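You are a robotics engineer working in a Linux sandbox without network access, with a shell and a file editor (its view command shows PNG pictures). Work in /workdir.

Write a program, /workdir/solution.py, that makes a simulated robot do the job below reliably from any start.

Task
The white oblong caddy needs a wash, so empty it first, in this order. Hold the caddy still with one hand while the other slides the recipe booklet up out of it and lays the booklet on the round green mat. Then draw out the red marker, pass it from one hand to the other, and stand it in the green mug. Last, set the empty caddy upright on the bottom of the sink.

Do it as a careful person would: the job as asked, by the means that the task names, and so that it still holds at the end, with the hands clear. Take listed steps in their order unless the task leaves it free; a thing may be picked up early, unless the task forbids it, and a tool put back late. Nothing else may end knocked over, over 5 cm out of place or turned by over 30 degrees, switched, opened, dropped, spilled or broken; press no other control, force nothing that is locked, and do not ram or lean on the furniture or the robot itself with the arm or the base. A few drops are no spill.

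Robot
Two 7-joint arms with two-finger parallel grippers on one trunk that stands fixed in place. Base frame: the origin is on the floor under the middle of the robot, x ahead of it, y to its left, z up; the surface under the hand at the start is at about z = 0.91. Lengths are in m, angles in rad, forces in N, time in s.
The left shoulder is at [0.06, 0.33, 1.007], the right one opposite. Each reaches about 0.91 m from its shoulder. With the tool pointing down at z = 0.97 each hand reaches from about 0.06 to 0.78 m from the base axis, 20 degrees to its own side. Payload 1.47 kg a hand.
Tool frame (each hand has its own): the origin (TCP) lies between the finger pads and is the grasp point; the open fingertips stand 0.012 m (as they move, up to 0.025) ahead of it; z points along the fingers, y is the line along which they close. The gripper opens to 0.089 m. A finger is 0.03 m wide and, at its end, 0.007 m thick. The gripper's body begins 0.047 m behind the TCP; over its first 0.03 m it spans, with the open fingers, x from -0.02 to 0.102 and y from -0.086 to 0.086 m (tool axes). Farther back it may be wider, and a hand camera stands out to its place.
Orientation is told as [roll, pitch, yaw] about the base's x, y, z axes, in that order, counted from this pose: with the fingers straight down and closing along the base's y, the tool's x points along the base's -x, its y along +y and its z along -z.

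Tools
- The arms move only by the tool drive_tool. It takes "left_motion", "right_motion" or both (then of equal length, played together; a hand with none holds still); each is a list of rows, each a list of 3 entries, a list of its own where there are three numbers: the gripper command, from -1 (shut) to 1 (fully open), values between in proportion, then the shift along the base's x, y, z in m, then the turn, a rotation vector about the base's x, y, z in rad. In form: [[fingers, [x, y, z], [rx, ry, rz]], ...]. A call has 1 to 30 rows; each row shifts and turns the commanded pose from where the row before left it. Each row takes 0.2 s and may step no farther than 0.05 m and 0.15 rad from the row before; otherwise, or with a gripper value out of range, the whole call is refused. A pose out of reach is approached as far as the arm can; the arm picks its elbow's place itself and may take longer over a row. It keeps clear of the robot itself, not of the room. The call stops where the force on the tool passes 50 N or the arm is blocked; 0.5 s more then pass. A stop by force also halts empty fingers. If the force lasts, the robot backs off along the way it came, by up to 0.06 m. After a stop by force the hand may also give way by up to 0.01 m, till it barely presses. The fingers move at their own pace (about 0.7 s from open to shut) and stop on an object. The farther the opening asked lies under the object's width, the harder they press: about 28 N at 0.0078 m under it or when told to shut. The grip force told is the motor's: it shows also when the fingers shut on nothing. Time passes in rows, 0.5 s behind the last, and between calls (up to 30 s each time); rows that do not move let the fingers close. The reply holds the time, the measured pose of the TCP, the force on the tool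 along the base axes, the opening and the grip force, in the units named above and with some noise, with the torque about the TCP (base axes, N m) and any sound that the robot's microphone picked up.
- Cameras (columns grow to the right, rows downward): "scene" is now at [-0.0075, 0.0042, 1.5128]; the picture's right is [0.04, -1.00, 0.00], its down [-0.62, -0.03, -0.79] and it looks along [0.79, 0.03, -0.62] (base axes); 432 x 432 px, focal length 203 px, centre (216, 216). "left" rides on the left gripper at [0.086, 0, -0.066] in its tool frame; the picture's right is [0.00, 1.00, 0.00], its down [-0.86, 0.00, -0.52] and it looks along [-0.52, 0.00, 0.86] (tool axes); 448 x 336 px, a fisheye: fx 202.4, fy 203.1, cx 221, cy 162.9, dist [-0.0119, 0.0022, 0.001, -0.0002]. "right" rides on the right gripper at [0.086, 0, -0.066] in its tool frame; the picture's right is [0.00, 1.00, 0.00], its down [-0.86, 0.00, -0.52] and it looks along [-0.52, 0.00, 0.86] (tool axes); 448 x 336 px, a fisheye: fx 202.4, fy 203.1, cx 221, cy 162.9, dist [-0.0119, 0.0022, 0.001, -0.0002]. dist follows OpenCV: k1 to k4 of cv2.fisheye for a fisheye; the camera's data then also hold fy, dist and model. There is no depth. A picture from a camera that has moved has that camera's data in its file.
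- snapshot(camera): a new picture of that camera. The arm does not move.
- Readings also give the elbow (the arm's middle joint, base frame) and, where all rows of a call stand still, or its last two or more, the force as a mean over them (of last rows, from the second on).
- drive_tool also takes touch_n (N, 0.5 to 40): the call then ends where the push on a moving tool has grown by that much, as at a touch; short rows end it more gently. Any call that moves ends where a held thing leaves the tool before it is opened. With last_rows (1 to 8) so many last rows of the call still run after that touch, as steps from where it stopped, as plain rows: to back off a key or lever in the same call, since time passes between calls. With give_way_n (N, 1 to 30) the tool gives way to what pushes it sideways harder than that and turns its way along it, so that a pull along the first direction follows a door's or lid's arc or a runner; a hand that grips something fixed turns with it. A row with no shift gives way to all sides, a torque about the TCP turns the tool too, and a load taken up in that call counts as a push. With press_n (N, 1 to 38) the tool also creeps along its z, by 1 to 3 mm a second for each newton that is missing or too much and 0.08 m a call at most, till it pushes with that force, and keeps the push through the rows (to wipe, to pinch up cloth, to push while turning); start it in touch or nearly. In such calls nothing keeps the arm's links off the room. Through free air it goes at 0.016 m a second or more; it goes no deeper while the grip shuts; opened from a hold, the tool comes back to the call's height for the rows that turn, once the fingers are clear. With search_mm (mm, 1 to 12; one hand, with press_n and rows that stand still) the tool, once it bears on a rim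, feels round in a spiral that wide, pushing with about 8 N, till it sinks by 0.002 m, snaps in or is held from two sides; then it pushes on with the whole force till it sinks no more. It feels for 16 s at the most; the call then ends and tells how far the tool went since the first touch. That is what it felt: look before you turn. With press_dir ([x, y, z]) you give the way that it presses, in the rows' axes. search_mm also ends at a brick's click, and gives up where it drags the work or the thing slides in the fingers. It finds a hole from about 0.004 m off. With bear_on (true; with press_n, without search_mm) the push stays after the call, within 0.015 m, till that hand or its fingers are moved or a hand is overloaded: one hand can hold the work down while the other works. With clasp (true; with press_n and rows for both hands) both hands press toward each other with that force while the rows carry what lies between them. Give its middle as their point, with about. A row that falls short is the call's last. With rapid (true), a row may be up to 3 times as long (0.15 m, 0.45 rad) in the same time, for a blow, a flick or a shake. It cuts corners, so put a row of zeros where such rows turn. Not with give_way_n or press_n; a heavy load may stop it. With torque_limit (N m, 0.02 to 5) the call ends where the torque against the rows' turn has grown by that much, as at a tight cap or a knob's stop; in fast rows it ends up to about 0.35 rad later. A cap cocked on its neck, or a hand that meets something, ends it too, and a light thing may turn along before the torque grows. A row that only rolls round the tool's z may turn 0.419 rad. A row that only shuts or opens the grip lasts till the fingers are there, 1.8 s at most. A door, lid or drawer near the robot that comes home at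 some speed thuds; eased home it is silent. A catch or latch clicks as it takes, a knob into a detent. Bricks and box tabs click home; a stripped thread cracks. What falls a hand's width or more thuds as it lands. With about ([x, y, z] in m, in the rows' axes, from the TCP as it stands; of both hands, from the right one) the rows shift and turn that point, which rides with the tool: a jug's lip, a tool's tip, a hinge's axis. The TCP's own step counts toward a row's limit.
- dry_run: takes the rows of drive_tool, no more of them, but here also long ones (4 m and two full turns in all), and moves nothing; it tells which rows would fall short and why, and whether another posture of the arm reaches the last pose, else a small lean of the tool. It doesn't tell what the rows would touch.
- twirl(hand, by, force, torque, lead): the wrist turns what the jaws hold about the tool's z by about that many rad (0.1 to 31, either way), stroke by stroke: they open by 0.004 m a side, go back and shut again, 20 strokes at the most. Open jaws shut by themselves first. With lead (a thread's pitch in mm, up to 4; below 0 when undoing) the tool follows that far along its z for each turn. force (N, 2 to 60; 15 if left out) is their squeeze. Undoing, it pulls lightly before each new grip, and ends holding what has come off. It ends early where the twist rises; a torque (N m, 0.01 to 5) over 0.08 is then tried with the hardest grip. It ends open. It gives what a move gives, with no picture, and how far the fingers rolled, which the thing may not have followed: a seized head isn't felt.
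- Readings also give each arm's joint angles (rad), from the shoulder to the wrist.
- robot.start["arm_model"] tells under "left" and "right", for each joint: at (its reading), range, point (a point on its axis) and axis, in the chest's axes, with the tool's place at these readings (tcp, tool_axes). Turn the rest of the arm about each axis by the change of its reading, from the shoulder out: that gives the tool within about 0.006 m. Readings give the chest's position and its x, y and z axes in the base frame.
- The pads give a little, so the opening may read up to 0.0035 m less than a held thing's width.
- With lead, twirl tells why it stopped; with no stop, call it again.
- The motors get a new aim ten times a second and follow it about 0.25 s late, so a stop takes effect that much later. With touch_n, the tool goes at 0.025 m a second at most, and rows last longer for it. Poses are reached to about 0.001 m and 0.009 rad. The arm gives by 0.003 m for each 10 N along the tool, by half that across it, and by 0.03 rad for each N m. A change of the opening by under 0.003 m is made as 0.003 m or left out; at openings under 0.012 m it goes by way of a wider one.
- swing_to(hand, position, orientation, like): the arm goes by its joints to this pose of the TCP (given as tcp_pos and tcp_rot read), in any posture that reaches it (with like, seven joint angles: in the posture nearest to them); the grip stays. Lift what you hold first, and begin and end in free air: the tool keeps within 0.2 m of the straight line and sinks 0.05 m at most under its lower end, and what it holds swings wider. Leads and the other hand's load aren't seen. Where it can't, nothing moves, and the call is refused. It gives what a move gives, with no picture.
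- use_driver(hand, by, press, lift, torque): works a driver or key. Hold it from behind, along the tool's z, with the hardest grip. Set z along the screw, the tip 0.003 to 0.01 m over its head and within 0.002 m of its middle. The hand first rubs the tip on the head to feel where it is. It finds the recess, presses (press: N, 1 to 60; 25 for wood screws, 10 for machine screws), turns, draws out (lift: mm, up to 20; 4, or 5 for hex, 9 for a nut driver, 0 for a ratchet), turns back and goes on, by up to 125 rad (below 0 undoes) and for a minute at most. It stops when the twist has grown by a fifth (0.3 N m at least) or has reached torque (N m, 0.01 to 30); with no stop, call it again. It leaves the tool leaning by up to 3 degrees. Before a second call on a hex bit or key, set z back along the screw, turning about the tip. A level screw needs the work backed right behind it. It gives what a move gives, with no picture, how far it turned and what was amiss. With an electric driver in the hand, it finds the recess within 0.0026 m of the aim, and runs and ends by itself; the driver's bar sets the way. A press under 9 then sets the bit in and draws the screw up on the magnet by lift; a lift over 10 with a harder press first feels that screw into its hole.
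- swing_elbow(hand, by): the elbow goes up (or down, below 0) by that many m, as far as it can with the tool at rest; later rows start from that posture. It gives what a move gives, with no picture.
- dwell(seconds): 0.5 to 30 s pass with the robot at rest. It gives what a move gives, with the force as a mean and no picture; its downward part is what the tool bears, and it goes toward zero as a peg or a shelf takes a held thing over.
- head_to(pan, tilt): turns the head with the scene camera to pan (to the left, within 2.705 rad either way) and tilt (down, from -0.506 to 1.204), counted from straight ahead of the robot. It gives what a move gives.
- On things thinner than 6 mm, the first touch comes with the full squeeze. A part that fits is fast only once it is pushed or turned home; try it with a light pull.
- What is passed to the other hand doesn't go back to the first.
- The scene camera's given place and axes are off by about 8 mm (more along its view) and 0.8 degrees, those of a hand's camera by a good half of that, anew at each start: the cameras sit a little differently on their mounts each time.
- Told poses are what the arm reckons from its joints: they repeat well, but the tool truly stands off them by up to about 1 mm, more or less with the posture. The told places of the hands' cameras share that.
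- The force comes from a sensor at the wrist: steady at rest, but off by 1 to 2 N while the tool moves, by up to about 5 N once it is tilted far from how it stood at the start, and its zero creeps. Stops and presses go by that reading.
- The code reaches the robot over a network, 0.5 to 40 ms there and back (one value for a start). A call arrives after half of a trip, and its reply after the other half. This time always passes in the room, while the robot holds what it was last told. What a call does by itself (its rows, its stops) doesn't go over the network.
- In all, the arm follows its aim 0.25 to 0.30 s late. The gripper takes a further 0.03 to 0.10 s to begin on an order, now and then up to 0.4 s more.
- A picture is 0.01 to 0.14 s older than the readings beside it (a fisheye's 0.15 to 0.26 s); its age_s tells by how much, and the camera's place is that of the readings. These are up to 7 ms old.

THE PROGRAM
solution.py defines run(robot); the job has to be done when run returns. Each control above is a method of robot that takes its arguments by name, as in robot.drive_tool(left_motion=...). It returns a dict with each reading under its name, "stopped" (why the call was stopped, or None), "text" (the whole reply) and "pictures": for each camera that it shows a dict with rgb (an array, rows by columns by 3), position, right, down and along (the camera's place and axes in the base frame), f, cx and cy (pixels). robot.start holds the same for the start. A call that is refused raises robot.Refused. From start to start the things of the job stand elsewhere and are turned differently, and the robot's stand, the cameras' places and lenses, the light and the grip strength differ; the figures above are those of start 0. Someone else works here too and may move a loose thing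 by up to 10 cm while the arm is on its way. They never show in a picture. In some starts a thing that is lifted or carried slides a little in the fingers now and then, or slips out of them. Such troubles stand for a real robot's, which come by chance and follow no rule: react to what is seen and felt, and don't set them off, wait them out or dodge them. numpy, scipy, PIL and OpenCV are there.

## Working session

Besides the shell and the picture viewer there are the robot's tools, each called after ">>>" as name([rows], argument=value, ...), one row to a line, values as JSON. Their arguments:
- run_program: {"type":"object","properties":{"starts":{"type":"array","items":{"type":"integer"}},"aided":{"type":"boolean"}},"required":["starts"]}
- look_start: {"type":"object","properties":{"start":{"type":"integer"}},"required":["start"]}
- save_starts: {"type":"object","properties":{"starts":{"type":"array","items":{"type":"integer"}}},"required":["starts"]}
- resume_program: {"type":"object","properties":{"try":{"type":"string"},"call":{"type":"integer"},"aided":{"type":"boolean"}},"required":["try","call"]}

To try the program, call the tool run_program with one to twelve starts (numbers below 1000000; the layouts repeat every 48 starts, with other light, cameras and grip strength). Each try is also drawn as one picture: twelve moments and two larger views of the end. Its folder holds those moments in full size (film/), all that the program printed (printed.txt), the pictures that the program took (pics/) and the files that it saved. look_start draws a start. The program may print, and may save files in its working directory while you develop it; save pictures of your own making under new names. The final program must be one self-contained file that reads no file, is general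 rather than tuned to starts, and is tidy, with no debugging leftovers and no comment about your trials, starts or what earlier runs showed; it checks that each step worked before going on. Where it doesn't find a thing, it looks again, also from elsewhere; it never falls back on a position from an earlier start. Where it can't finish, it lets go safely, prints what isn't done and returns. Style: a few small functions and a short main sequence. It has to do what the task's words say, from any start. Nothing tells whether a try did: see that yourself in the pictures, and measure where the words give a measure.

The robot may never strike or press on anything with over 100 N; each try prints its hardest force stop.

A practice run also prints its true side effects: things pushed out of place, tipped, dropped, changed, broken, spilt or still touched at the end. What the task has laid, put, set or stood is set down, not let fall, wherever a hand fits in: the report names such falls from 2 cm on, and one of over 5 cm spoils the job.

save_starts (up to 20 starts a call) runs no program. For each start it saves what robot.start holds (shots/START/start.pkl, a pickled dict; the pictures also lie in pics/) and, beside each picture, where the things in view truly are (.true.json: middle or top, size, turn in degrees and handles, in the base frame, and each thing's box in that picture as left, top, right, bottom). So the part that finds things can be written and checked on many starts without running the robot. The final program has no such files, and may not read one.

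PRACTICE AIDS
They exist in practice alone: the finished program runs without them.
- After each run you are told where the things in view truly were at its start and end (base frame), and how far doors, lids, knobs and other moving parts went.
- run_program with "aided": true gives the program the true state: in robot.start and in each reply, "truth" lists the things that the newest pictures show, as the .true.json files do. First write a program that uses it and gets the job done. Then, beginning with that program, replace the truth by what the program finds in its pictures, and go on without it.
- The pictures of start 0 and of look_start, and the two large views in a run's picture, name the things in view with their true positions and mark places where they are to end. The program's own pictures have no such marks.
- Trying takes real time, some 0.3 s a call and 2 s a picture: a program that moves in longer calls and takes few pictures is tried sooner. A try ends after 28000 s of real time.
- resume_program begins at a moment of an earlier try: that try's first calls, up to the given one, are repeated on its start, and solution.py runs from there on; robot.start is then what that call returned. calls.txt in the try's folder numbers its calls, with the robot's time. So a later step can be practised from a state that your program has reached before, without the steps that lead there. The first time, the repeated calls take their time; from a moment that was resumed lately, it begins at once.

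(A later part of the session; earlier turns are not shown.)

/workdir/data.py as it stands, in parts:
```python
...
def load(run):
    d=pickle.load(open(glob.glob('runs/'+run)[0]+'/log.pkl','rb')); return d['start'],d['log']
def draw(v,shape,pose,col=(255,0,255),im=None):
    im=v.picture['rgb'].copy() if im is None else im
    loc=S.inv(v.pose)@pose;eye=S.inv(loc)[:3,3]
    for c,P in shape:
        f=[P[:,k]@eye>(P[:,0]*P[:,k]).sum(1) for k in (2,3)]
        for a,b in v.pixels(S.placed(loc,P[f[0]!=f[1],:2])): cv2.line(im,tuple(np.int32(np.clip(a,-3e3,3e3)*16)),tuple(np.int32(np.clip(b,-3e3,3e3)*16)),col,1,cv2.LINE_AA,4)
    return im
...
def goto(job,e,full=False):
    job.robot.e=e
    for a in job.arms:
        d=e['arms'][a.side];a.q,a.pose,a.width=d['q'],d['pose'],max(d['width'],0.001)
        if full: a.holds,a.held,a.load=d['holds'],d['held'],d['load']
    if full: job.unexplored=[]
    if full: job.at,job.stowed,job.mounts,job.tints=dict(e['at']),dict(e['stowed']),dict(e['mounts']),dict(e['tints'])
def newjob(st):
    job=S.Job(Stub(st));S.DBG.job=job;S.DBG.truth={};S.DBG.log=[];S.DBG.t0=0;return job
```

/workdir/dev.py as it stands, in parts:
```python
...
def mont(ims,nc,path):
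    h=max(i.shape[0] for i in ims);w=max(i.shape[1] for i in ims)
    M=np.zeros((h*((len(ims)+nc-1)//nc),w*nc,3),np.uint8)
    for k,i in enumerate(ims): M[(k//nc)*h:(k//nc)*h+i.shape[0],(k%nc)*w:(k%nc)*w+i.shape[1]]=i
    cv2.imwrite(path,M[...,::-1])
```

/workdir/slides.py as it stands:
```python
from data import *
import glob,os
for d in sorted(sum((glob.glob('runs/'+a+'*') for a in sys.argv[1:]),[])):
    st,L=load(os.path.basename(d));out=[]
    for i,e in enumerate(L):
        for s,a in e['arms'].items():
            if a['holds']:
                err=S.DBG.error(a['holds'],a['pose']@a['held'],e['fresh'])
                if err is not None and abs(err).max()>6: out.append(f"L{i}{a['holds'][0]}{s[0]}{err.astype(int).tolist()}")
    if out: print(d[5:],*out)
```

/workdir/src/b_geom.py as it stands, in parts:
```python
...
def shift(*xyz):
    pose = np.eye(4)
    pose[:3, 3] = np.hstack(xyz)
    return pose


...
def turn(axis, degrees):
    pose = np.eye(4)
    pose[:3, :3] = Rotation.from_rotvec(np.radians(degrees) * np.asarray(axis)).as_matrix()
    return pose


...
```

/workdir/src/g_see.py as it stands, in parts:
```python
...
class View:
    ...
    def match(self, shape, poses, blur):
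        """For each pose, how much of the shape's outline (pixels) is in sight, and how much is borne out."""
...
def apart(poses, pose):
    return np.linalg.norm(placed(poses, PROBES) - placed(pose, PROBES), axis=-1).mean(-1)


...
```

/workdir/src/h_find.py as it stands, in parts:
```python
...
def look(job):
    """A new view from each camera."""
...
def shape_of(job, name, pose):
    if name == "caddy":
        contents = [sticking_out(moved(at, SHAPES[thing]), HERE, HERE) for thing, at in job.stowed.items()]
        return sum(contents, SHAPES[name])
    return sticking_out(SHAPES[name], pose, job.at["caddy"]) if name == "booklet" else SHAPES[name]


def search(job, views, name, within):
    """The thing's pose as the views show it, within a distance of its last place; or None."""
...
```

>>> run_program(starts=[120,129,130,131,132,133,134,137,138,139,140,142], aided=true)

```text
start 120: the program ran to its end; ended at 243 s after 103 calls; force stops 0; side effects: none; picture: runs/014_start120/film.png
truly, at the start (base frame, m): white recipe caddy middle [0.379, 0.006, 0.957], turned -9.0 degrees; recipe booklet middle [0.371, 0.031, 1.017], turned -9.0 degrees; green trivet top [0.405, -0.35, 0.916], turned 90.0 degrees; red marker middle [0.403, -0.013, 0.962], turned -9.0 degrees; sink bowl inside top [0.602, 0.325, 0.74], turned -90.0 degrees; marker cap middle [0.434, -0.018, 1.012], turned -9.0 degrees; silicone trivet middle [0.405, -0.35, 0.913], turned 90.0 degrees; mug middle [0.611, -0.014, 0.957], turned 98.0 degrees
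truly, at the end (base frame, m): white recipe caddy middle [0.545, 0.246, 0.787], turned 0.0 degrees; recipe booklet middle [0.398, -0.35, 0.919], turned -58.0 degrees; green trivet top [0.405, -0.35, 0.916], turned 90.0 degrees; mug top [0.613, -0.032, 0.917], turned 98.0 degrees; sink bowl inside top [0.602, 0.325, 0.74], turned -90.0 degrees; silicone trivet middle [0.405, -0.35, 0.913], turned 90.0 degrees; marker cap middle [0.613, -0.033, 1.027], turned -88.0 degrees
truly, parts that move: tap spout turns from 0 (shut) to 60 (open) degrees: 0 at the start, 0 to 0 on the way, 0 at the end; tap lever turns from 0 (shut) to 40 (open) degrees: -0 at the start, -0 to -0 on the way, -0 at the end; right sink counter sink cupboard door turns from 0 (shut) to 94 (open) degrees: 0 at the start, 0 to 0 on the way, 0 at the end

start 129: the program ran to its end; ended at 244 s after 106 calls; force stops 0; side effects: none; picture: runs/014_start129/film.png
truly, at the start (base frame, m): white recipe caddy middle [0.43, 0.058, 0.957], turned -86.0 degrees; recipe booklet middle [0.453, 0.072, 1.017], turned -86.0 degrees; green trivet top [0.606, -0.25, 0.916], turned 90.0 degrees; mug top [0.77, -0.01, 0.917], turned 95.0 degrees; sink bowl inside top [0.702, 0.425, 0.74], turned -90.0 degrees; marker cap middle [0.419, 0.0, 1.012], turned -86.0 degrees; silicone trivet middle [0.606, -0.25, 0.913], turned 90.0 degrees
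truly, at the end (base frame, m): white recipe caddy middle [0.626, 0.335, 0.787], turned -45.0 degrees; recipe booklet middle [0.611, -0.235, 0.919], turned -149.0 degrees; green trivet top [0.606, -0.25, 0.916], turned 90.0 degrees; mug top [0.77, -0.01, 0.917], turned 95.0 degrees; sink bowl inside top [0.702, 0.425, 0.74], turned -90.0 degrees
truly, parts that move: tap lever turns from 0 (shut) to 40 (open) degrees: -0 at the start, -0 to -0 on the way, -0 at the end; tap spout turns from 0 (shut) to 60 (open) degrees: 0 at the start, 0 to 0 on the way, 0 at the end; right sink counter sink cupboard door turns from 0 (shut) to 94 (open) degrees: 0 at the start, 0 to 0 on the way, 0 at the end

start 130: the program ran to its end; ended at 295 s after 128 calls; force stops 0; side effects: none; picture: runs/014_start130/film.png
truly, at the start (base frame, m): white recipe caddy middle [0.51, 0.098, 0.957], turned 1.0 degrees; recipe booklet middle [0.497, 0.121, 1.017], turned 1.0 degrees; green trivet top [0.5, -0.207, 0.916], turned 90.0 degrees; red marker middle [0.537, 0.084, 0.962], turned 1.0 degrees; mug top [0.696, 0.043, 0.917], turned -155.0 degrees; sink bowl inside top [0.652, 0.425, 0.74], turned -90.0 degrees; marker cap middle [0.568, 0.085, 1.012], turned 1.0 degrees; silicone trivet middle [0.5, -0.207, 0.913], turned 90.0 degrees; mug middle [0.68, 0.036, 0.957], turned -155.0 degrees
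truly, at the end (base frame, m): white recipe caddy middle [0.606, 0.338, 0.787], turned 120.0 degrees; recipe booklet middle [0.494, -0.197, 0.919], turned 39.0 degrees; green trivet top [0.5, -0.207, 0.916], turned 90.0 degrees; mug top [0.696, 0.043, 0.917], turned -155.0 degrees; sink bowl inside top [0.652, 0.425, 0.74], turned -90.0 degrees; silicone trivet middle [0.5, -0.207, 0.913], turned 90.0 degrees
truly, parts that move: tap spout turns from 0 (shut) to 60 (open) degrees: 0 at the start, 0 to 0 on the way, 0 at the end; tap lever turns from 0 (shut) to 40 (open) degrees: -0 at the start, -0 to -0 on the way, -0 at the end; right sink counter sink cupboard door turns from 0 (shut) to 94 (open) degrees: 0 at the start, 0 to 0 on the way, 0 at the end
Trying again: the caddy slipped out of the left hand

start 131: the program ran to its end; ended at 246 s after 102 calls; force stops 0; side effects: none; picture: runs/014_start131/film.png
truly, at the start (base frame, m): white recipe caddy middle [0.434, -0.019, 0.957], turned -143.0 degrees; recipe booklet middle [0.458, -0.03, 1.017], turned -143.0 degrees; green trivet top [0.528, -0.3, 0.916], turned 90.0 degrees; mug top [0.807, -0.024, 0.917], turned -167.0 degrees; sink bowl inside top [0.552, 0.375, 0.74], turned -90.0 degrees; marker cap middle [0.379, -0.042, 1.012], turned -143.0 degrees
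truly, at the end (base frame, m): white recipe caddy middle [0.507, 0.292, 0.787], turned -15.0 degrees; recipe booklet middle [0.53, -0.284, 0.919], turned 175.0 degrees; green trivet top [0.528, -0.3, 0.916], turned 90.0 degrees; mug top [0.807, -0.024, 0.917], turned -167.0 degrees; sink bowl inside top [0.552, 0.375, 0.74], turned -90.0 degrees; tap spout middle [0.709, 0.375, 1.182], turned to 0.0 degrees (shut 0.0, open 60.0); silicone trivet middle [0.528, -0.3, 0.913], turned 90.0 degrees
truly, parts that move: tap spout turns from 0 (shut) to 60 (open) degrees: 0 at the start, 0 to 0 on the way, 0 at the end; tap lever turns from 0 (shut) to 40 (open) degrees: -0 at the start, -0 to -0 on the way, -0 at the end; right sink counter sink cupboard door turns from 0 (shut) to 94 (open) degrees: 0 at the start, 0 to 0 on the way, 0 at the end

start 132: the program ran to its end; ended at 228 s after 103 calls; force stops 0; side effects: none; picture: runs/014_start132/film.png
truly, at the start (base frame, m): white recipe caddy middle [0.506, 0.036, 0.957], turned 36.0 degrees; recipe booklet middle [0.482, 0.048, 1.017], turned 36.0 degrees; green trivet top [0.619, -0.25, 0.916], turned 90.0 degrees; red marker middle [0.536, 0.04, 0.962], turned 36.0 degrees; mug top [0.818, -0.271, 0.917], turned -143.0 degrees; sink bowl inside top [0.652, 0.425, 0.74], turned -90.0 degrees; silicone trivet middle [0.619, -0.25, 0.913], turned 90.0 degrees
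truly, at the end (base frame, m): white recipe caddy middle [0.605, 0.313, 0.787], turned 90.0 degrees; recipe booklet middle [0.619, -0.235, 0.919], turned -3.0 degrees; green trivet top [0.619, -0.25, 0.916], turned 90.0 degrees; mug top [0.818, -0.271, 0.917], turned -143.0 degrees; sink bowl inside top [0.652, 0.425, 0.74], turned -90.0 degrees
truly, parts that move: tap spout turns from 0 (shut) to 60 (open) degrees: 0 at the start, 0 to 0 on the way, 0 at the end; tap lever turns from 0 (shut) to 40 (open) degrees: -0 at the start, -0 to -0 on the way, -0 at the end; right sink counter sink cupboard door turns from 0 (shut) to 94 (open) degrees: 0 at the start, 0 to 0 on the way, 0 at the end

start 133: the program ran to its end; ended at 238 s after 102 calls; force stops 0; side effects: none; picture: runs/014_start133/film.png
truly, at the start (base frame, m): white recipe caddy middle [0.454, 0.092, 0.959], turned -136.0 degrees; recipe booklet middle [0.479, 0.082, 1.018], turned -136.0 degrees; green trivet top [0.418, -0.25, 0.916], turned 90.0 degrees; mug top [0.704, 0.013, 0.917], turned 107.0 degrees; sink bowl inside top [0.602, 0.425, 0.74], turned -90.0 degrees; marker cap middle [0.401, 0.062, 1.013], turned -136.0 degrees; silicone trivet middle [0.418, -0.25, 0.913], turned 90.0 degrees; mug middle [0.699, 0.03, 0.957], turned 107.0 degrees
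truly, at the end (base frame, m): white recipe caddy middle [0.554, 0.344, 0.787], turned -45.0 degrees; recipe booklet middle [0.411, -0.249, 0.919], turned -154.0 degrees; green trivet top [0.418, -0.25, 0.916], turned 90.0 degrees; mug top [0.704, 0.013, 0.917], turned 107.0 degrees; sink bowl inside top [0.602, 0.425, 0.74], turned -90.0 degrees; silicone trivet middle [0.418, -0.25, 0.913], turned 90.0 degrees
truly, parts that move: tap lever turns from 0 (shut) to 40 (open) degrees: -0 at the start, -0 to -0 on the way, -0 at the end; tap spout turns from 0 (shut) to 60 (open) degrees: 0 at the start, 0 to 0 on the way, 0 at the end; right sink counter sink cupboard door turns from 0 (shut) to 94 (open) degrees: 0 at the start, 0 to 0 on the way, 0 at the end

start 134: the program ran to its end; ended at 234 s after 104 calls; force stops 0; side effects: none; picture: runs/014_start134/film.png
truly, at the start (base frame, m): white recipe caddy middle [0.373, -0.062, 0.957], turned 161.0 degrees; recipe booklet middle [0.377, -0.088, 1.017], turned 161.0 degrees; green trivet top [0.498, -0.35, 0.916], turned 90.0 degrees; mug top [0.635, -0.186, 0.917], turned 91.0 degrees; sink bowl inside top [0.602, 0.325, 0.74], turned -90.0 degrees; marker cap middle [0.323, -0.029, 1.012], turned 161.0 degrees; silicone trivet middle [0.498, -0.35, 0.913], turned 90.0 degrees; tap spout middle [0.759, 0.325, 1.182], turned to 0.0 degrees (shut 0.0, open 60.0); mug middle [0.635, -0.168, 0.957], turned 91.0 degrees
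truly, at the end (base frame, m): white recipe caddy middle [0.559, 0.239, 0.787], turned -45.0 degrees; recipe booklet middle [0.498, -0.337, 0.919], turned 11.0 degrees; green trivet top [0.498, -0.35, 0.916], turned 90.0 degrees; red marker middle [0.645, -0.174, 0.967], turned -163.0 degrees; mug top [0.635, -0.186, 0.917], turned 91.0 degrees; sink bowl inside top [0.602, 0.325, 0.74], turned -90.0 degrees; marker cap middle [0.652, -0.157, 1.023], turned -163.0 degrees; silicone trivet middle [0.498, -0.35, 0.913], turned 90.0 degrees
truly, parts that move: tap spout turns from 0 (shut) to 60 (open) degrees: 0 at the start, 0 to 0 on the way, 0 at the end; tap lever turns from 0 (shut) to 40 (open) degrees: -0 at the start, -0 to -0 on the way, -0 at the end; right sink counter sink cupboard door turns from 0 (shut) to 94 (open) degrees: 0 at the start, 0 to 0 on the way, 0 at the end

start 137: the program ran to its end; ended at 243 s after 107 calls; force stops 0; side effects: none; picture: runs/014_start137/film.png
truly, at the start (base frame, m): white recipe caddy middle [0.551, 0.028, 0.957], turned 27.0 degrees; recipe booklet middle [0.53, 0.044, 1.017], turned 27.0 degrees; green trivet top [0.67, -0.3, 0.916], turned 90.0 degrees; mug top [0.838, -0.197, 0.917], turned -72.0 degrees; sink bowl inside top [0.652, 0.375, 0.74], turned -90.0 degrees
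truly, at the end (base frame, m): white recipe caddy middle [0.61, 0.293, 0.787], turned 135.0 degrees; recipe booklet middle [0.67, -0.293, 0.919], turned -8.0 degrees; green trivet top [0.67, -0.3, 0.916], turned 90.0 degrees; mug top [0.838, -0.197, 0.917], turned -72.0 degrees; sink bowl inside top [0.652, 0.375, 0.74], turned -90.0 degrees
truly, parts that move: tap spout turns from 0 (shut) to 60 (open) degrees: 0 at the start, 0 to 0 on the way, 0 at the end; tap lever turns from 0 (shut) to 40 (open) degrees: -0 at the start, -0 to -0 on the way, -0 at the end; right sink counter sink cupboard door turns from 0 (shut) to 94 (open) degrees: 0 at the start, 0 to 0 on the way, 0 at the end

start 138: the program ran to its end; ended at 219 s after 102 calls; force stops 0; side effects: none; picture: runs/014_start138/film.png
truly, at the start (base frame, m): white recipe caddy middle [0.402, 0.018, 0.957], turned -94.0 degrees; recipe booklet middle [0.426, 0.028, 1.017], turned -94.0 degrees; green trivet top [0.484, -0.3, 0.916], turned 90.0 degrees; mug top [0.698, -0.057, 0.917], turned -39.0 degrees; sink bowl inside top [0.602, 0.375, 0.74], turned -90.0 degrees; marker cap middle [0.383, -0.039, 1.012], turned -94.0 degrees; silicone trivet middle [0.484, -0.3, 0.913], turned 90.0 degrees
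truly, at the end (base frame, m): white recipe caddy middle [0.553, 0.294, 0.787], turned -15.0 degrees; recipe booklet middle [0.475, -0.284, 0.919], turned -167.0 degrees; green trivet top [0.484, -0.3, 0.916], turned 90.0 degrees; mug top [0.698, -0.057, 0.917], turned -39.0 degrees; sink bowl inside top [0.602, 0.375, 0.74], turned -90.0 degrees; silicone trivet middle [0.484, -0.3, 0.913], turned 90.0 degrees; tap spout middle [0.759, 0.375, 1.182], turned to 0.0 degrees (shut 0.0, open 60.0)
truly, parts that move: tap spout turns from 0 (shut) to 60 (open) degrees: 0 at the start, 0 to 0 on the way, 0 at the end; tap lever turns from 0 (shut) to 40 (open) degrees: -0 at the start, -0 to -0 on the way, -0 at the end; right sink counter sink cupboard door turns from 0 (shut) to 94 (open) degrees: 0 at the start, 0 to 0 on the way, 0 at the end

start 139: the program ran to its end; ended at 251 s after 103 calls; force stops 0; side effects: none; picture: runs/014_start139/film.png
truly, at the start (base frame, m): white recipe caddy middle [0.43, -0.097, 0.957], turned -137.0 degrees; recipe booklet middle [0.455, -0.106, 1.017], turned -137.0 degrees; green trivet top [0.5, -0.307, 0.916], turned 90.0 degrees; mug top [0.74, -0.195, 0.917], turned 72.0 degrees; sink bowl inside top [0.652, 0.325, 0.74], turned -90.0 degrees; marker cap middle [0.378, -0.125, 1.012], turned -137.0 degrees; silicone trivet middle [0.5, -0.307, 0.913], turned 90.0 degrees; mug middle [0.745, -0.178, 0.957], turned 72.0 degrees
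truly, at the end (base frame, m): white recipe caddy middle [0.608, 0.244, 0.787], turned -15.0 degrees; recipe booklet middle [0.527, -0.28, 0.919], turned -18.0 degrees; green trivet top [0.5, -0.307, 0.916], turned 90.0 degrees; red marker middle [0.752, -0.188, 0.967], turned -63.0 degrees; mug top [0.74, -0.195, 0.917], turned 72.0 degrees; sink bowl inside top [0.652, 0.325, 0.74], turned -90.0 degrees; silicone trivet middle [0.5, -0.307, 0.913], turned 90.0 degrees
truly, parts that move: tap spout turns from 0 (shut) to 60 (open) degrees: 0 at the start, 0 to 0 on the way, 0 at the end; tap lever turns from 0 (shut) to 40 (open) degrees: -0 at the start, -0 to -0 on the way, -0 at the end; right sink counter sink cupboard door turns from 0 (shut) to 94 (open) degrees: 0 at the start, 0 to 0 on the way, 0 at the end

start 140: the program ran to its end; ended at 235 s after 102 calls; force stops 0; side effects: none; picture: runs/014_start140/film.png
truly, at the start (base frame, m): white recipe caddy middle [0.551, 0.078, 0.959], turned -84.0 degrees; recipe booklet middle [0.573, 0.092, 1.019], turned -84.0 degrees; green trivet top [0.465, -0.25, 0.916], turned 90.0 degrees; mug top [0.696, -0.042, 0.917], turned 80.0 degrees; sink bowl inside top [0.652, 0.425, 0.74], turned -90.0 degrees; marker cap middle [0.542, 0.018, 1.012], turned -84.0 degrees; silicone trivet middle [0.465, -0.25, 0.913], turned 90.0 degrees; mug middle [0.699, -0.024, 0.957], turned 80.0 degrees
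truly, at the end (base frame, m): white recipe caddy middle [0.575, 0.343, 0.787], turned -45.0 degrees; recipe booklet middle [0.458, -0.223, 0.919], turned -60.0 degrees; green trivet top [0.465, -0.25, 0.916], turned 90.0 degrees; sink bowl inside top [0.652, 0.425, 0.74], turned -90.0 degrees; silicone trivet middle [0.465, -0.25, 0.913], turned 90.0 degrees
truly, parts that move: tap lever turns from 0 (shut) to 40 (open) degrees: -0 at the start, -0 to -0 on the way, -0 at the end; tap spout turns from 0 (shut) to 60 (open) degrees: 0 at the start, 0 to 0 on the way, 0 at the end; right sink counter sink cupboard door turns from 0 (shut) to 94 (open) degrees: 0 at the start, 0 to 0 on the way, 0 at the end

start 142: the program ran to its end; ended at 218 s after 103 calls; force stops 0; side effects: none; picture: runs/014_start142/film.png
truly, at the start (base frame, m): white recipe caddy middle [0.482, 0.037, 0.957], turned 10.0 degrees; recipe booklet middle [0.466, 0.058, 1.017], turned 10.0 degrees; green trivet top [0.508, -0.3, 0.916], turned 90.0 degrees; mug top [0.669, 0.046, 0.917], turned 162.0 degrees; sink bowl inside top [0.702, 0.375, 0.74], turned -90.0 degrees; marker cap middle [0.541, 0.033, 1.012], turned 10.0 degrees; silicone trivet middle [0.508, -0.3, 0.913], turned 90.0 degrees; mug middle [0.652, 0.052, 0.957], turned 162.0 degrees
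truly, at the end (base frame, m): white recipe caddy middle [0.656, 0.454, 0.787], turned 75.0 degrees; recipe booklet middle [0.504, -0.293, 0.919], turned -4.0 degrees; green trivet top [0.508, -0.3, 0.916], turned 90.0 degrees; mug top [0.669, 0.046, 0.917], turned 162.0 degrees; sink bowl inside top [0.702, 0.375, 0.74], turned -90.0 degrees; silicone trivet middle [0.508, -0.3, 0.913], turned 90.0 degrees
truly, parts that move: tap spout turns from 0 (shut) to 60 (open) degrees: 0 at the start, 0 to 0 on the way, 0 at the end; tap lever turns from 0 (shut) to 40 (open) degrees: -0 at the start, -0 to -0 on the way, -0 at the end; left sink counter sink cupboard door turns from 0 (shut) to 94 (open) degrees: 0 at the start, 0 to 0 on the way, 0 at the end
```

```bash
cd /workdir; python3 summ.py 014 | cut -c1-160; python3 slides.py 014
```

```text
014_start120 plans r11 l15 r13 | -4 off7 2 red3.0 0
     L1 found sink 0.14 333:0.37 [0.589 0.326 0.91 ] err [-13.   1.]
014_start129 plans l14 r13 | -4 off9 3 red2.9 0
     L1 found mat 0.14 256:0.73 [ 0.61  -0.268  0.91 ] err [  4. -18.]
     L1 found mug 0.14 158:0.51 [ 0.775 -0.021  0.91 ] err [  5. -11.]
     L6 found booklet 0.14 367:0.93 191:0.55 [ 0.616 -0.249  0.923] err [  5. -14.   4.  -1.]
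     L11 MOVED white recipe caddy [0.43, 0.058, 0.957] -86.0 -> [0.453, -0.002, 0.957] -86.0
014_start130 plans l16 r15 r10 | -2 off12 1 red3.0 3
     L3 found booklet 0.14 48:0.34 79:0.24 22:0.21 [0.51  0.104 0.922] err [ 12. -17. -95.  75.]
     L4 found booklet 0.28 39:0.30 104:0.30 43:0.32 [0.48  0.172 0.916] err [ -18.   51. -101.   77.]
     L14 TROUBLE the caddy slipped out of the left hand  <228.1 l n=28  p=[0.5126, 0.1426, 1.0399] w=0.0 F=[-0.3, 0.6, 0.0] q=[2.3, -0.6, -1.5, 1.7, -0.6, 1.5, 
014_start131 plans r9 l17 r15 r12 | -5 off16 1 red3.0 0
014_start132 plans r10 l15 r14 r9 | -6 off19 1 red2.5 6
     L3 found booklet 0.14 163:0.52 173:0.40 163:0.52 [0.543 0.032 0.912] err [  60.  -15. -105.   72.]
014_start133 plans r9 l14 r14 | -6 off7 1 red3.0 1
014_start134 plans r10 l16 r16 r9 | -5 off11 0 red3.0 1
014_start137 plans r11 l16 r14 r11 | -7 off17 1 red1.8 0
     L3 found booklet 0.14 81:0.41 109:0.29 78:0.40 [0.561 0.012 0.915] err [  32.  -32. -102.   73.]
014_start138 plans r9 l14 r13 | -1 off26 2 red2.9 5
014_start139 plans r10 l16 r14 r10 | 12 off37 2 red2.8 0
014_start140 plans r12 l14 r13 | -3 off28 1 red3.0 10
014_start142 plans r10 l16 r14 r10 | -5 off11 2 red3.0 0
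     L3 found booklet 0.14 104:0.44 124:0.31 119:0.45 [0.495 0.024 0.916] err [  29.  -34. -101.   76.]
014_start139 L4br[-26, -23, 18, -1] L5br[-26, -24, 17, -2]
014_start140 L13cl[1, 1, 8, -1]
```

```bash
cd /workdir && cat > r12.py <<'E'
from data import *
ims=[]
for run,i in (('014_start130',3),('014_start137',3),('013_start72',3)):
    st,L=load(run);job=newjob(st);e=L[i];goto(job,e,True);v=S.look(job)
    b=e['truth']['recipe booklet'];T=S.shift(b['centre'])@S.turn(S.Z,b['yaw'])@S.turn(S.X,-b['tilt'])
    sh=S.shape_of(job,'booklet',T)
    print(run,[np.round(x.match(sh,T[None],0.004)).ravel().tolist() for x in v], S.apart(job.at['booklet'],T))
    for k in range(3):
        S.search(job,v,'booklet',0.14)
    for x in v:
        im=draw(x,sh,T); ims.append(np.ascontiguousarray(im[40:376]) if im.shape[0]>400 else im)
mont(ims,3,'v/a.png')
E
OMP_NUM_THREADS=1 python3 r12.py | grep -v look; grep -B3 -A12 'TROUBLE' runs/014_start130/dbg.txt | cut -c1-170
```

```text
014_start130 [[74.0, 17.0], [76.0, 13.0], [266.0, 59.0]] 0.0014710386299520443
   found booklet 0.14 41:0.31 78:0.24 21:0.20 [0.505 0.123 0.919] err [  7.   2. -98.  73.]
   found booklet 0.14 41:0.33 75:0.23 21:0.21 [0.503 0.117 0.923] err [  5.  -4. -94.  74.]
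   found booklet 0.14 45:0.32 79:0.24 26:0.23 [0.51  0.103 0.923] err [ 12. -18. -94.  76.]
014_start137 [[12.0, 1.0], [95.0, 15.0], [218.0, 78.0]] 0.0015046177697698342
   found booklet 0.14 87:0.39 105:0.28 83:0.42 [0.56  0.011 0.918] err [ 31. -33. -99.  74.]
   found booklet 0.14 96:0.42 93:0.27 79:0.41 [0.539 0.058 1.016] err [10. 14. -1. -3.]
   found booklet 0.14 96:0.42 109:0.28 79:0.40 [0.561 0.012 0.919] err [ 32. -32. -98.  75.]
013_start72 [[77.0, 28.0], [96.0, 23.0], [214.0, 91.0]] 0.0024199517094880816
   found booklet 0.14 84:0.36 70:0.23 84:0.36 [0.373 0.031 1.017] err [ 2.  0. -0. -0.]
   found booklet 0.14 70:0.34 67:0.23 77:0.37 [0.373 0.031 1.017] err [ 2. -0.  0.  1.]
   found booklet 0.14 82:0.36 74:0.23 82:0.38 [0.373 0.031 1.017] err [ 2.  0. -0. -0.]
   # ways 227 227 2.8
   # plan left 97 4.2
 228.1 l n=28  p=[0.5126, 0.1426, 1.0399] w=0.0 F=[-0.3, 0.6, 0.0] q=[2.3, -0.6, -1.5, 1.7, -0.6, 1.5, -1.8] STOP stopped in row 9 (left hand): the held thing left the to
   # TROUBLE the caddy slipped out of the left hand
 229.1 l n=1  p=[0.5123, 0.1426, 1.04] w=0.0248 F=[-0.2, 0.4, 0.1] q=[2.3, -0.6, -1.5, 1.7, -0.6, 1.5, -1.8]  
 231.1 l n=7  p=[0.5165, 0.1435, 1.11] w=0.0248 F=[0.0, 0.2, -0.1] q=[2.4, -0.6, -1.5, 1.5, -0.5, 1.7, -1.8]  
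   # ways 87 87 0.5
   # plan left 2 0.9
 235.6 l n=12  p=[0.3121, 0.211, 1.3084] w=0.0889 F=[0.3, 0.3, -0.1] q=[1.9, -0.8, -0.5, 1.5, -0.5, 2.1, -2.2]  
   # ways 88 88 0.1
   # plan right 24 0.3
 237.8 r n=2  p=[0.3258, -0.2397, 1.2898] w=0.0889 F=[-1.0, -1.1, 0.9] q=[0.4, -0.8, 0.2, 1.9, -0.4, 1.6, 2.1]  
   look 15 regroup
   found caddy 0.14 179:0.29 -29:0.09 -79:0.07 [0.503 0.109 0.91 ] err [ 0. -6. -2. -0.]
   found mat 0.14 105:0.31 105:0.31 [ 0.499 -0.207  0.91 ] err [-1.  0.]
   found mug 0.14 133:0.41 133:0.41 [0.697 0.037 0.91 ] err [ 1. -6.]
```

View /workdir/v/a.png

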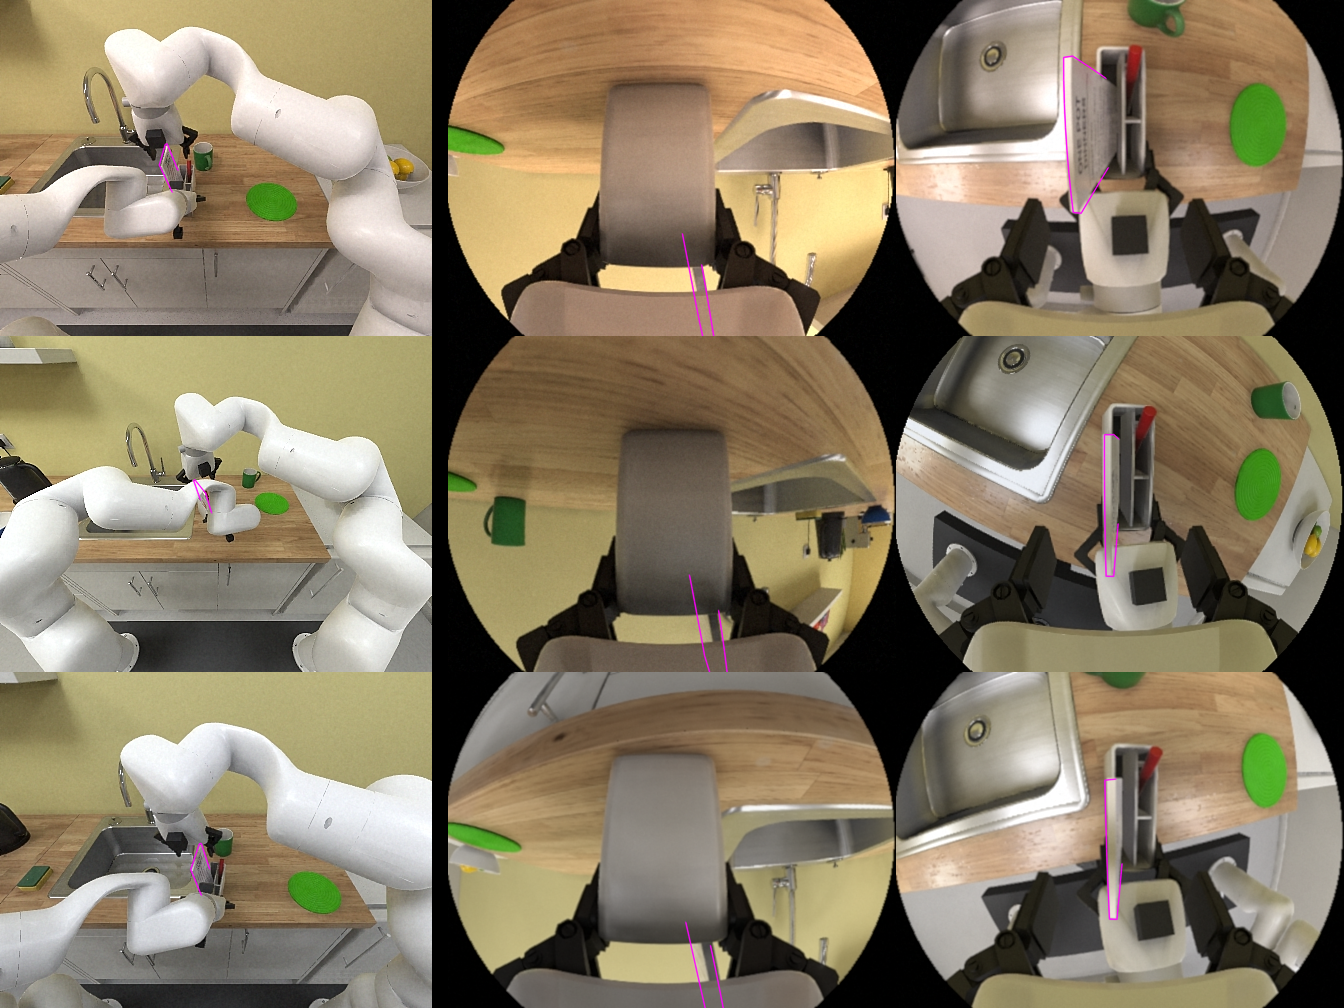

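```bash
cd /workdir && ls && wc -l src/*.py && cat build.sh && cat src/a_head.py src/b_geom.py src/c_things.py
```

```text
__pycache__
all.pkl
build.sh
cases.pkl
col0.py
col1.py
crop.py
data.py
dbg.txt
dev.py
drops.sh
e1.py
ed.py
f0.txt
f1.txt
fake.py
fakeall.sh
kin0.py
kin1.py
lay.py
mk.py
mont.py
mshow.py
off1.py
pics
r1.py
r10.py
r11.py
r12.py
r2.py
r3.py
r4.py
r5.py
r6.py
r7.py
r8.py
r9.py
runs
shots
show.py
slides.py
sol_v1.py
solution.py
src
src_v1
start0
sum.sh
summ.py
t0.py
t1.py
t2.py
t3.py
t4.py
t5.py
v
   24 src/a_head.py
   61 src/b_geom.py
   78 src/c_things.py
  124 src/d_arm.py
  111 src/e_plan.py
   74 src/f_ways.py
  190 src/g_see.py
  155 src/h_find.py
  109 src/h_job.py
  357 src/i_steps.py
   81 src/z_dbg.py
 1364 total
#!/bin/bash
cd /workdir/src
cat a_head.py b_geom.py c_things.py d_arm.py e_plan.py f_ways.py g_see.py h_find.py h_job.py i_steps.py z_dbg.py > ../solution.py
python3 -m py_compile ../solution.py
"""Empty the caddy (booklet onto the mat, marker into the mug) and set it in the sink.

Things are found by fitting their known shapes to the pictures. Each move is picked from many
ways of doing it by rehearsing them on a model of the arms and of what has been seen.
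Poses are 4 x 4 matrices in the base frame; most helpers also take stacks of them.
"""
from collections import namedtuple
from contextlib import suppress
from itertools import product

import cv2
import numpy as np
from scipy.spatial.distance import cdist
from scipy.spatial.transform import Rotation


class Trouble(Exception):
    """A step could not be done."""


class OutOfReach(Trouble):
    """No free way leads to any of the poses that would do."""


# ---------------------------------------------------------------- poses

X, Y, Z = np.eye(3)
HERE = np.eye(4)
inv = np.linalg.inv


def shift(*xyz):
    pose = np.eye(4)
    pose[:3, 3] = np.hstack(xyz)
    return pose


def up(distance):
    return shift(0, 0, distance)


def back(distance):
    return shift(0, 0, -distance)


def turn(axis, degrees):
    pose = np.eye(4)
    pose[:3, :3] = Rotation.from_rotvec(np.radians(degrees) * np.asarray(axis)).as_matrix()
    return pose


def aimed(z, y, at):
    """The frame at a point whose z axis is z and whose y axis is nearest to y."""
    x = np.cross(y, z)
    axes = np.column_stack([x, np.cross(z, x), z])
    pose = shift(at)
    pose[:3, :3] = axes / np.linalg.norm(axes, axis=0)
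    return pose


def placed(pose, points):
    return np.asarray(points) @ pose[..., :3, :3].swapaxes(-1, -2) + pose[..., None, :3, 3]


def step_between(a, b):
    """The shift and the rotation vector, in base axes, that lead from pose a to pose b."""
    spin = Rotation.from_matrix(b[..., :3, :3] @ a[..., :3, :3].swapaxes(-1, -2)).as_rotvec()
    return np.concatenate([b[..., :3, 3] - a[..., :3, 3], spin], -1)


def stepped(pose, step):
    out = np.broadcast_to(pose, step.shape[:-1] + (4, 4)).copy()
    out[..., :3, :3] = Rotation.from_rotvec(step[..., 3:]).as_matrix() @ pose[..., :3, :3]
    out[..., :3, 3] += step[..., :3]
    return out


def grid(*axes):
    return np.array(list(product(*axes)), float)


def with_radius(points, radius):
    return np.column_stack([points, np.broadcast_to(radius, len(points))])


# ---------------------------------------------------------------- the things' shapes

TOP, SINK_FLOOR = 0.91, 0.74
CADDY = np.array([0.165, 0.058, 0.094])       # frame: under its middle, y toward the booklet
BOOKLET = np.array([0.105, 0.006, 0.205])     # frame: at its middle
MARKER_LENGTH = 0.134                         # frame: on the cap's end, z toward the tail
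CAP_RADIUS, CAP_LENGTH = 0.0075, 0.049
MUG_RADIUS, MUG_HEIGHT, MUG_FLOOR = 0.039, 0.095, 0.007
MAT_RADIUS, MAT_HEIGHT = 0.0895, 0.006
BOWL = np.array([0.346, 0.436])               # the sink's frame lies over its middle
SLOT = 0.0138                                 # from the caddy's middle to that of its compartments
WIDTHS = {"caddy": CADDY[1], "booklet": BOOKLET[1], "marker": 0.014}
MARKER_IN_CADDY = shift(0.0708, -0.0147, 0.1228) @ turn(Y, 212)
OTHER_END = up(MARKER_LENGTH) @ turn(Y, 180)

BALLS = {
    "caddy": with_radius(grid(np.linspace(-0.075, 0.075, 5), (-0.021, 0.021), (0.008, 0.086)), 0.009),
    "booklet": with_radius(grid(np.linspace(-0.05, 0.05, 4), [0], np.linspace(-0.1, 0.1, 7)), 0.004),
    "marker": with_radius(grid([0], [0], np.linspace(0.007, 0.127, 9)), CAP_RADIUS),
}


def booklet_in_slot(x, lean, z=0.006):
    """The booklet in the caddy's frame; inside the slot its foot lies at the side that it leans from."""
    return shift(x, SLOT - 0.009 * np.sign(lean) * (z < CADDY[2]), z) @ turn(X, -lean) @ up(BOOKLET[2] / 2)


def counter_margin(sink, points):
    """How far inside the edges of the wood beside the sink the points lie."""
    place = points[..., :2] - sink[:2, 3]
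    return np.minimum(place - [-0.32, -0.83], [0.305, -0.268] - place).min(-1)


# An obstacle is a function that gives the distance of points from it.

def block(pose, size):
    into, half = inv(pose), np.asarray(size) / 2
    return lambda p: np.linalg.norm(np.maximum(abs(placed(into, p)) - half, 0), axis=-1)


def tube(pose, inner, outer, height):
    def distance(p):
        x, y, z = (p - pose[:3, 3]).T
        across = abs(np.hypot(x, y) - (inner + outer) / 2) - (outer - inner) / 2
        return np.hypot(np.maximum(across, 0), np.maximum(z - height, 0))
    return distance


def balls(spheres):
    return lambda p: (cdist(p, spheres[:, :3]) - spheres[:, 3]).min(1)


def room(sink):
    """The counter with the sink's bowl, the wall, the tap and the robot's own trunk."""
    def counter(p):
        inside = (BOWL / 2 - 0.01 - abs(p[:, :2] - sink[:2, 3])).min(1)
        beside = np.hypot(np.maximum(inside, 0), np.maximum(p[:, 2] - TOP, 0))
        return np.minimum(beside, p[:, 2] - SINK_FLOOR)
    return [counter, lambda p: sink[0, 3] + 0.29 - p[:, 0],
            block(sink @ shift(0.15, 0, 0.295), (0.27, 0.05, 0.17)),
            block(sink @ shift(0.24, -0.025, 0.1), (0.09, 0.16, 0.22)),
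            block(shift(-0.04, 0, 1.2), (0.12, 0.12, 1.0))]


def obstacle(name, pose):
    if name == "mug":
        body = tube(pose, MUG_RADIUS - 0.005, MUG_RADIUS + 0.001, MUG_HEIGHT)
        handle = tube(pose, MUG_RADIUS, 2 * MUG_RADIUS, MUG_HEIGHT - 0.008)
        return lambda p: np.minimum(body(p), handle(p))
    if name == "mat":
        return tube(pose, -MAT_RADIUS, MAT_RADIUS, MAT_HEIGHT)
    if name == "caddy":
        return block(pose @ shift(0, 0, CADDY[2] / 2), CADDY)
    if name == "booklet":
        return block(pose, BOOKLET)
    return balls(with_radius(placed(pose, BALLS[name][:, :3]), CAP_RADIUS))
```

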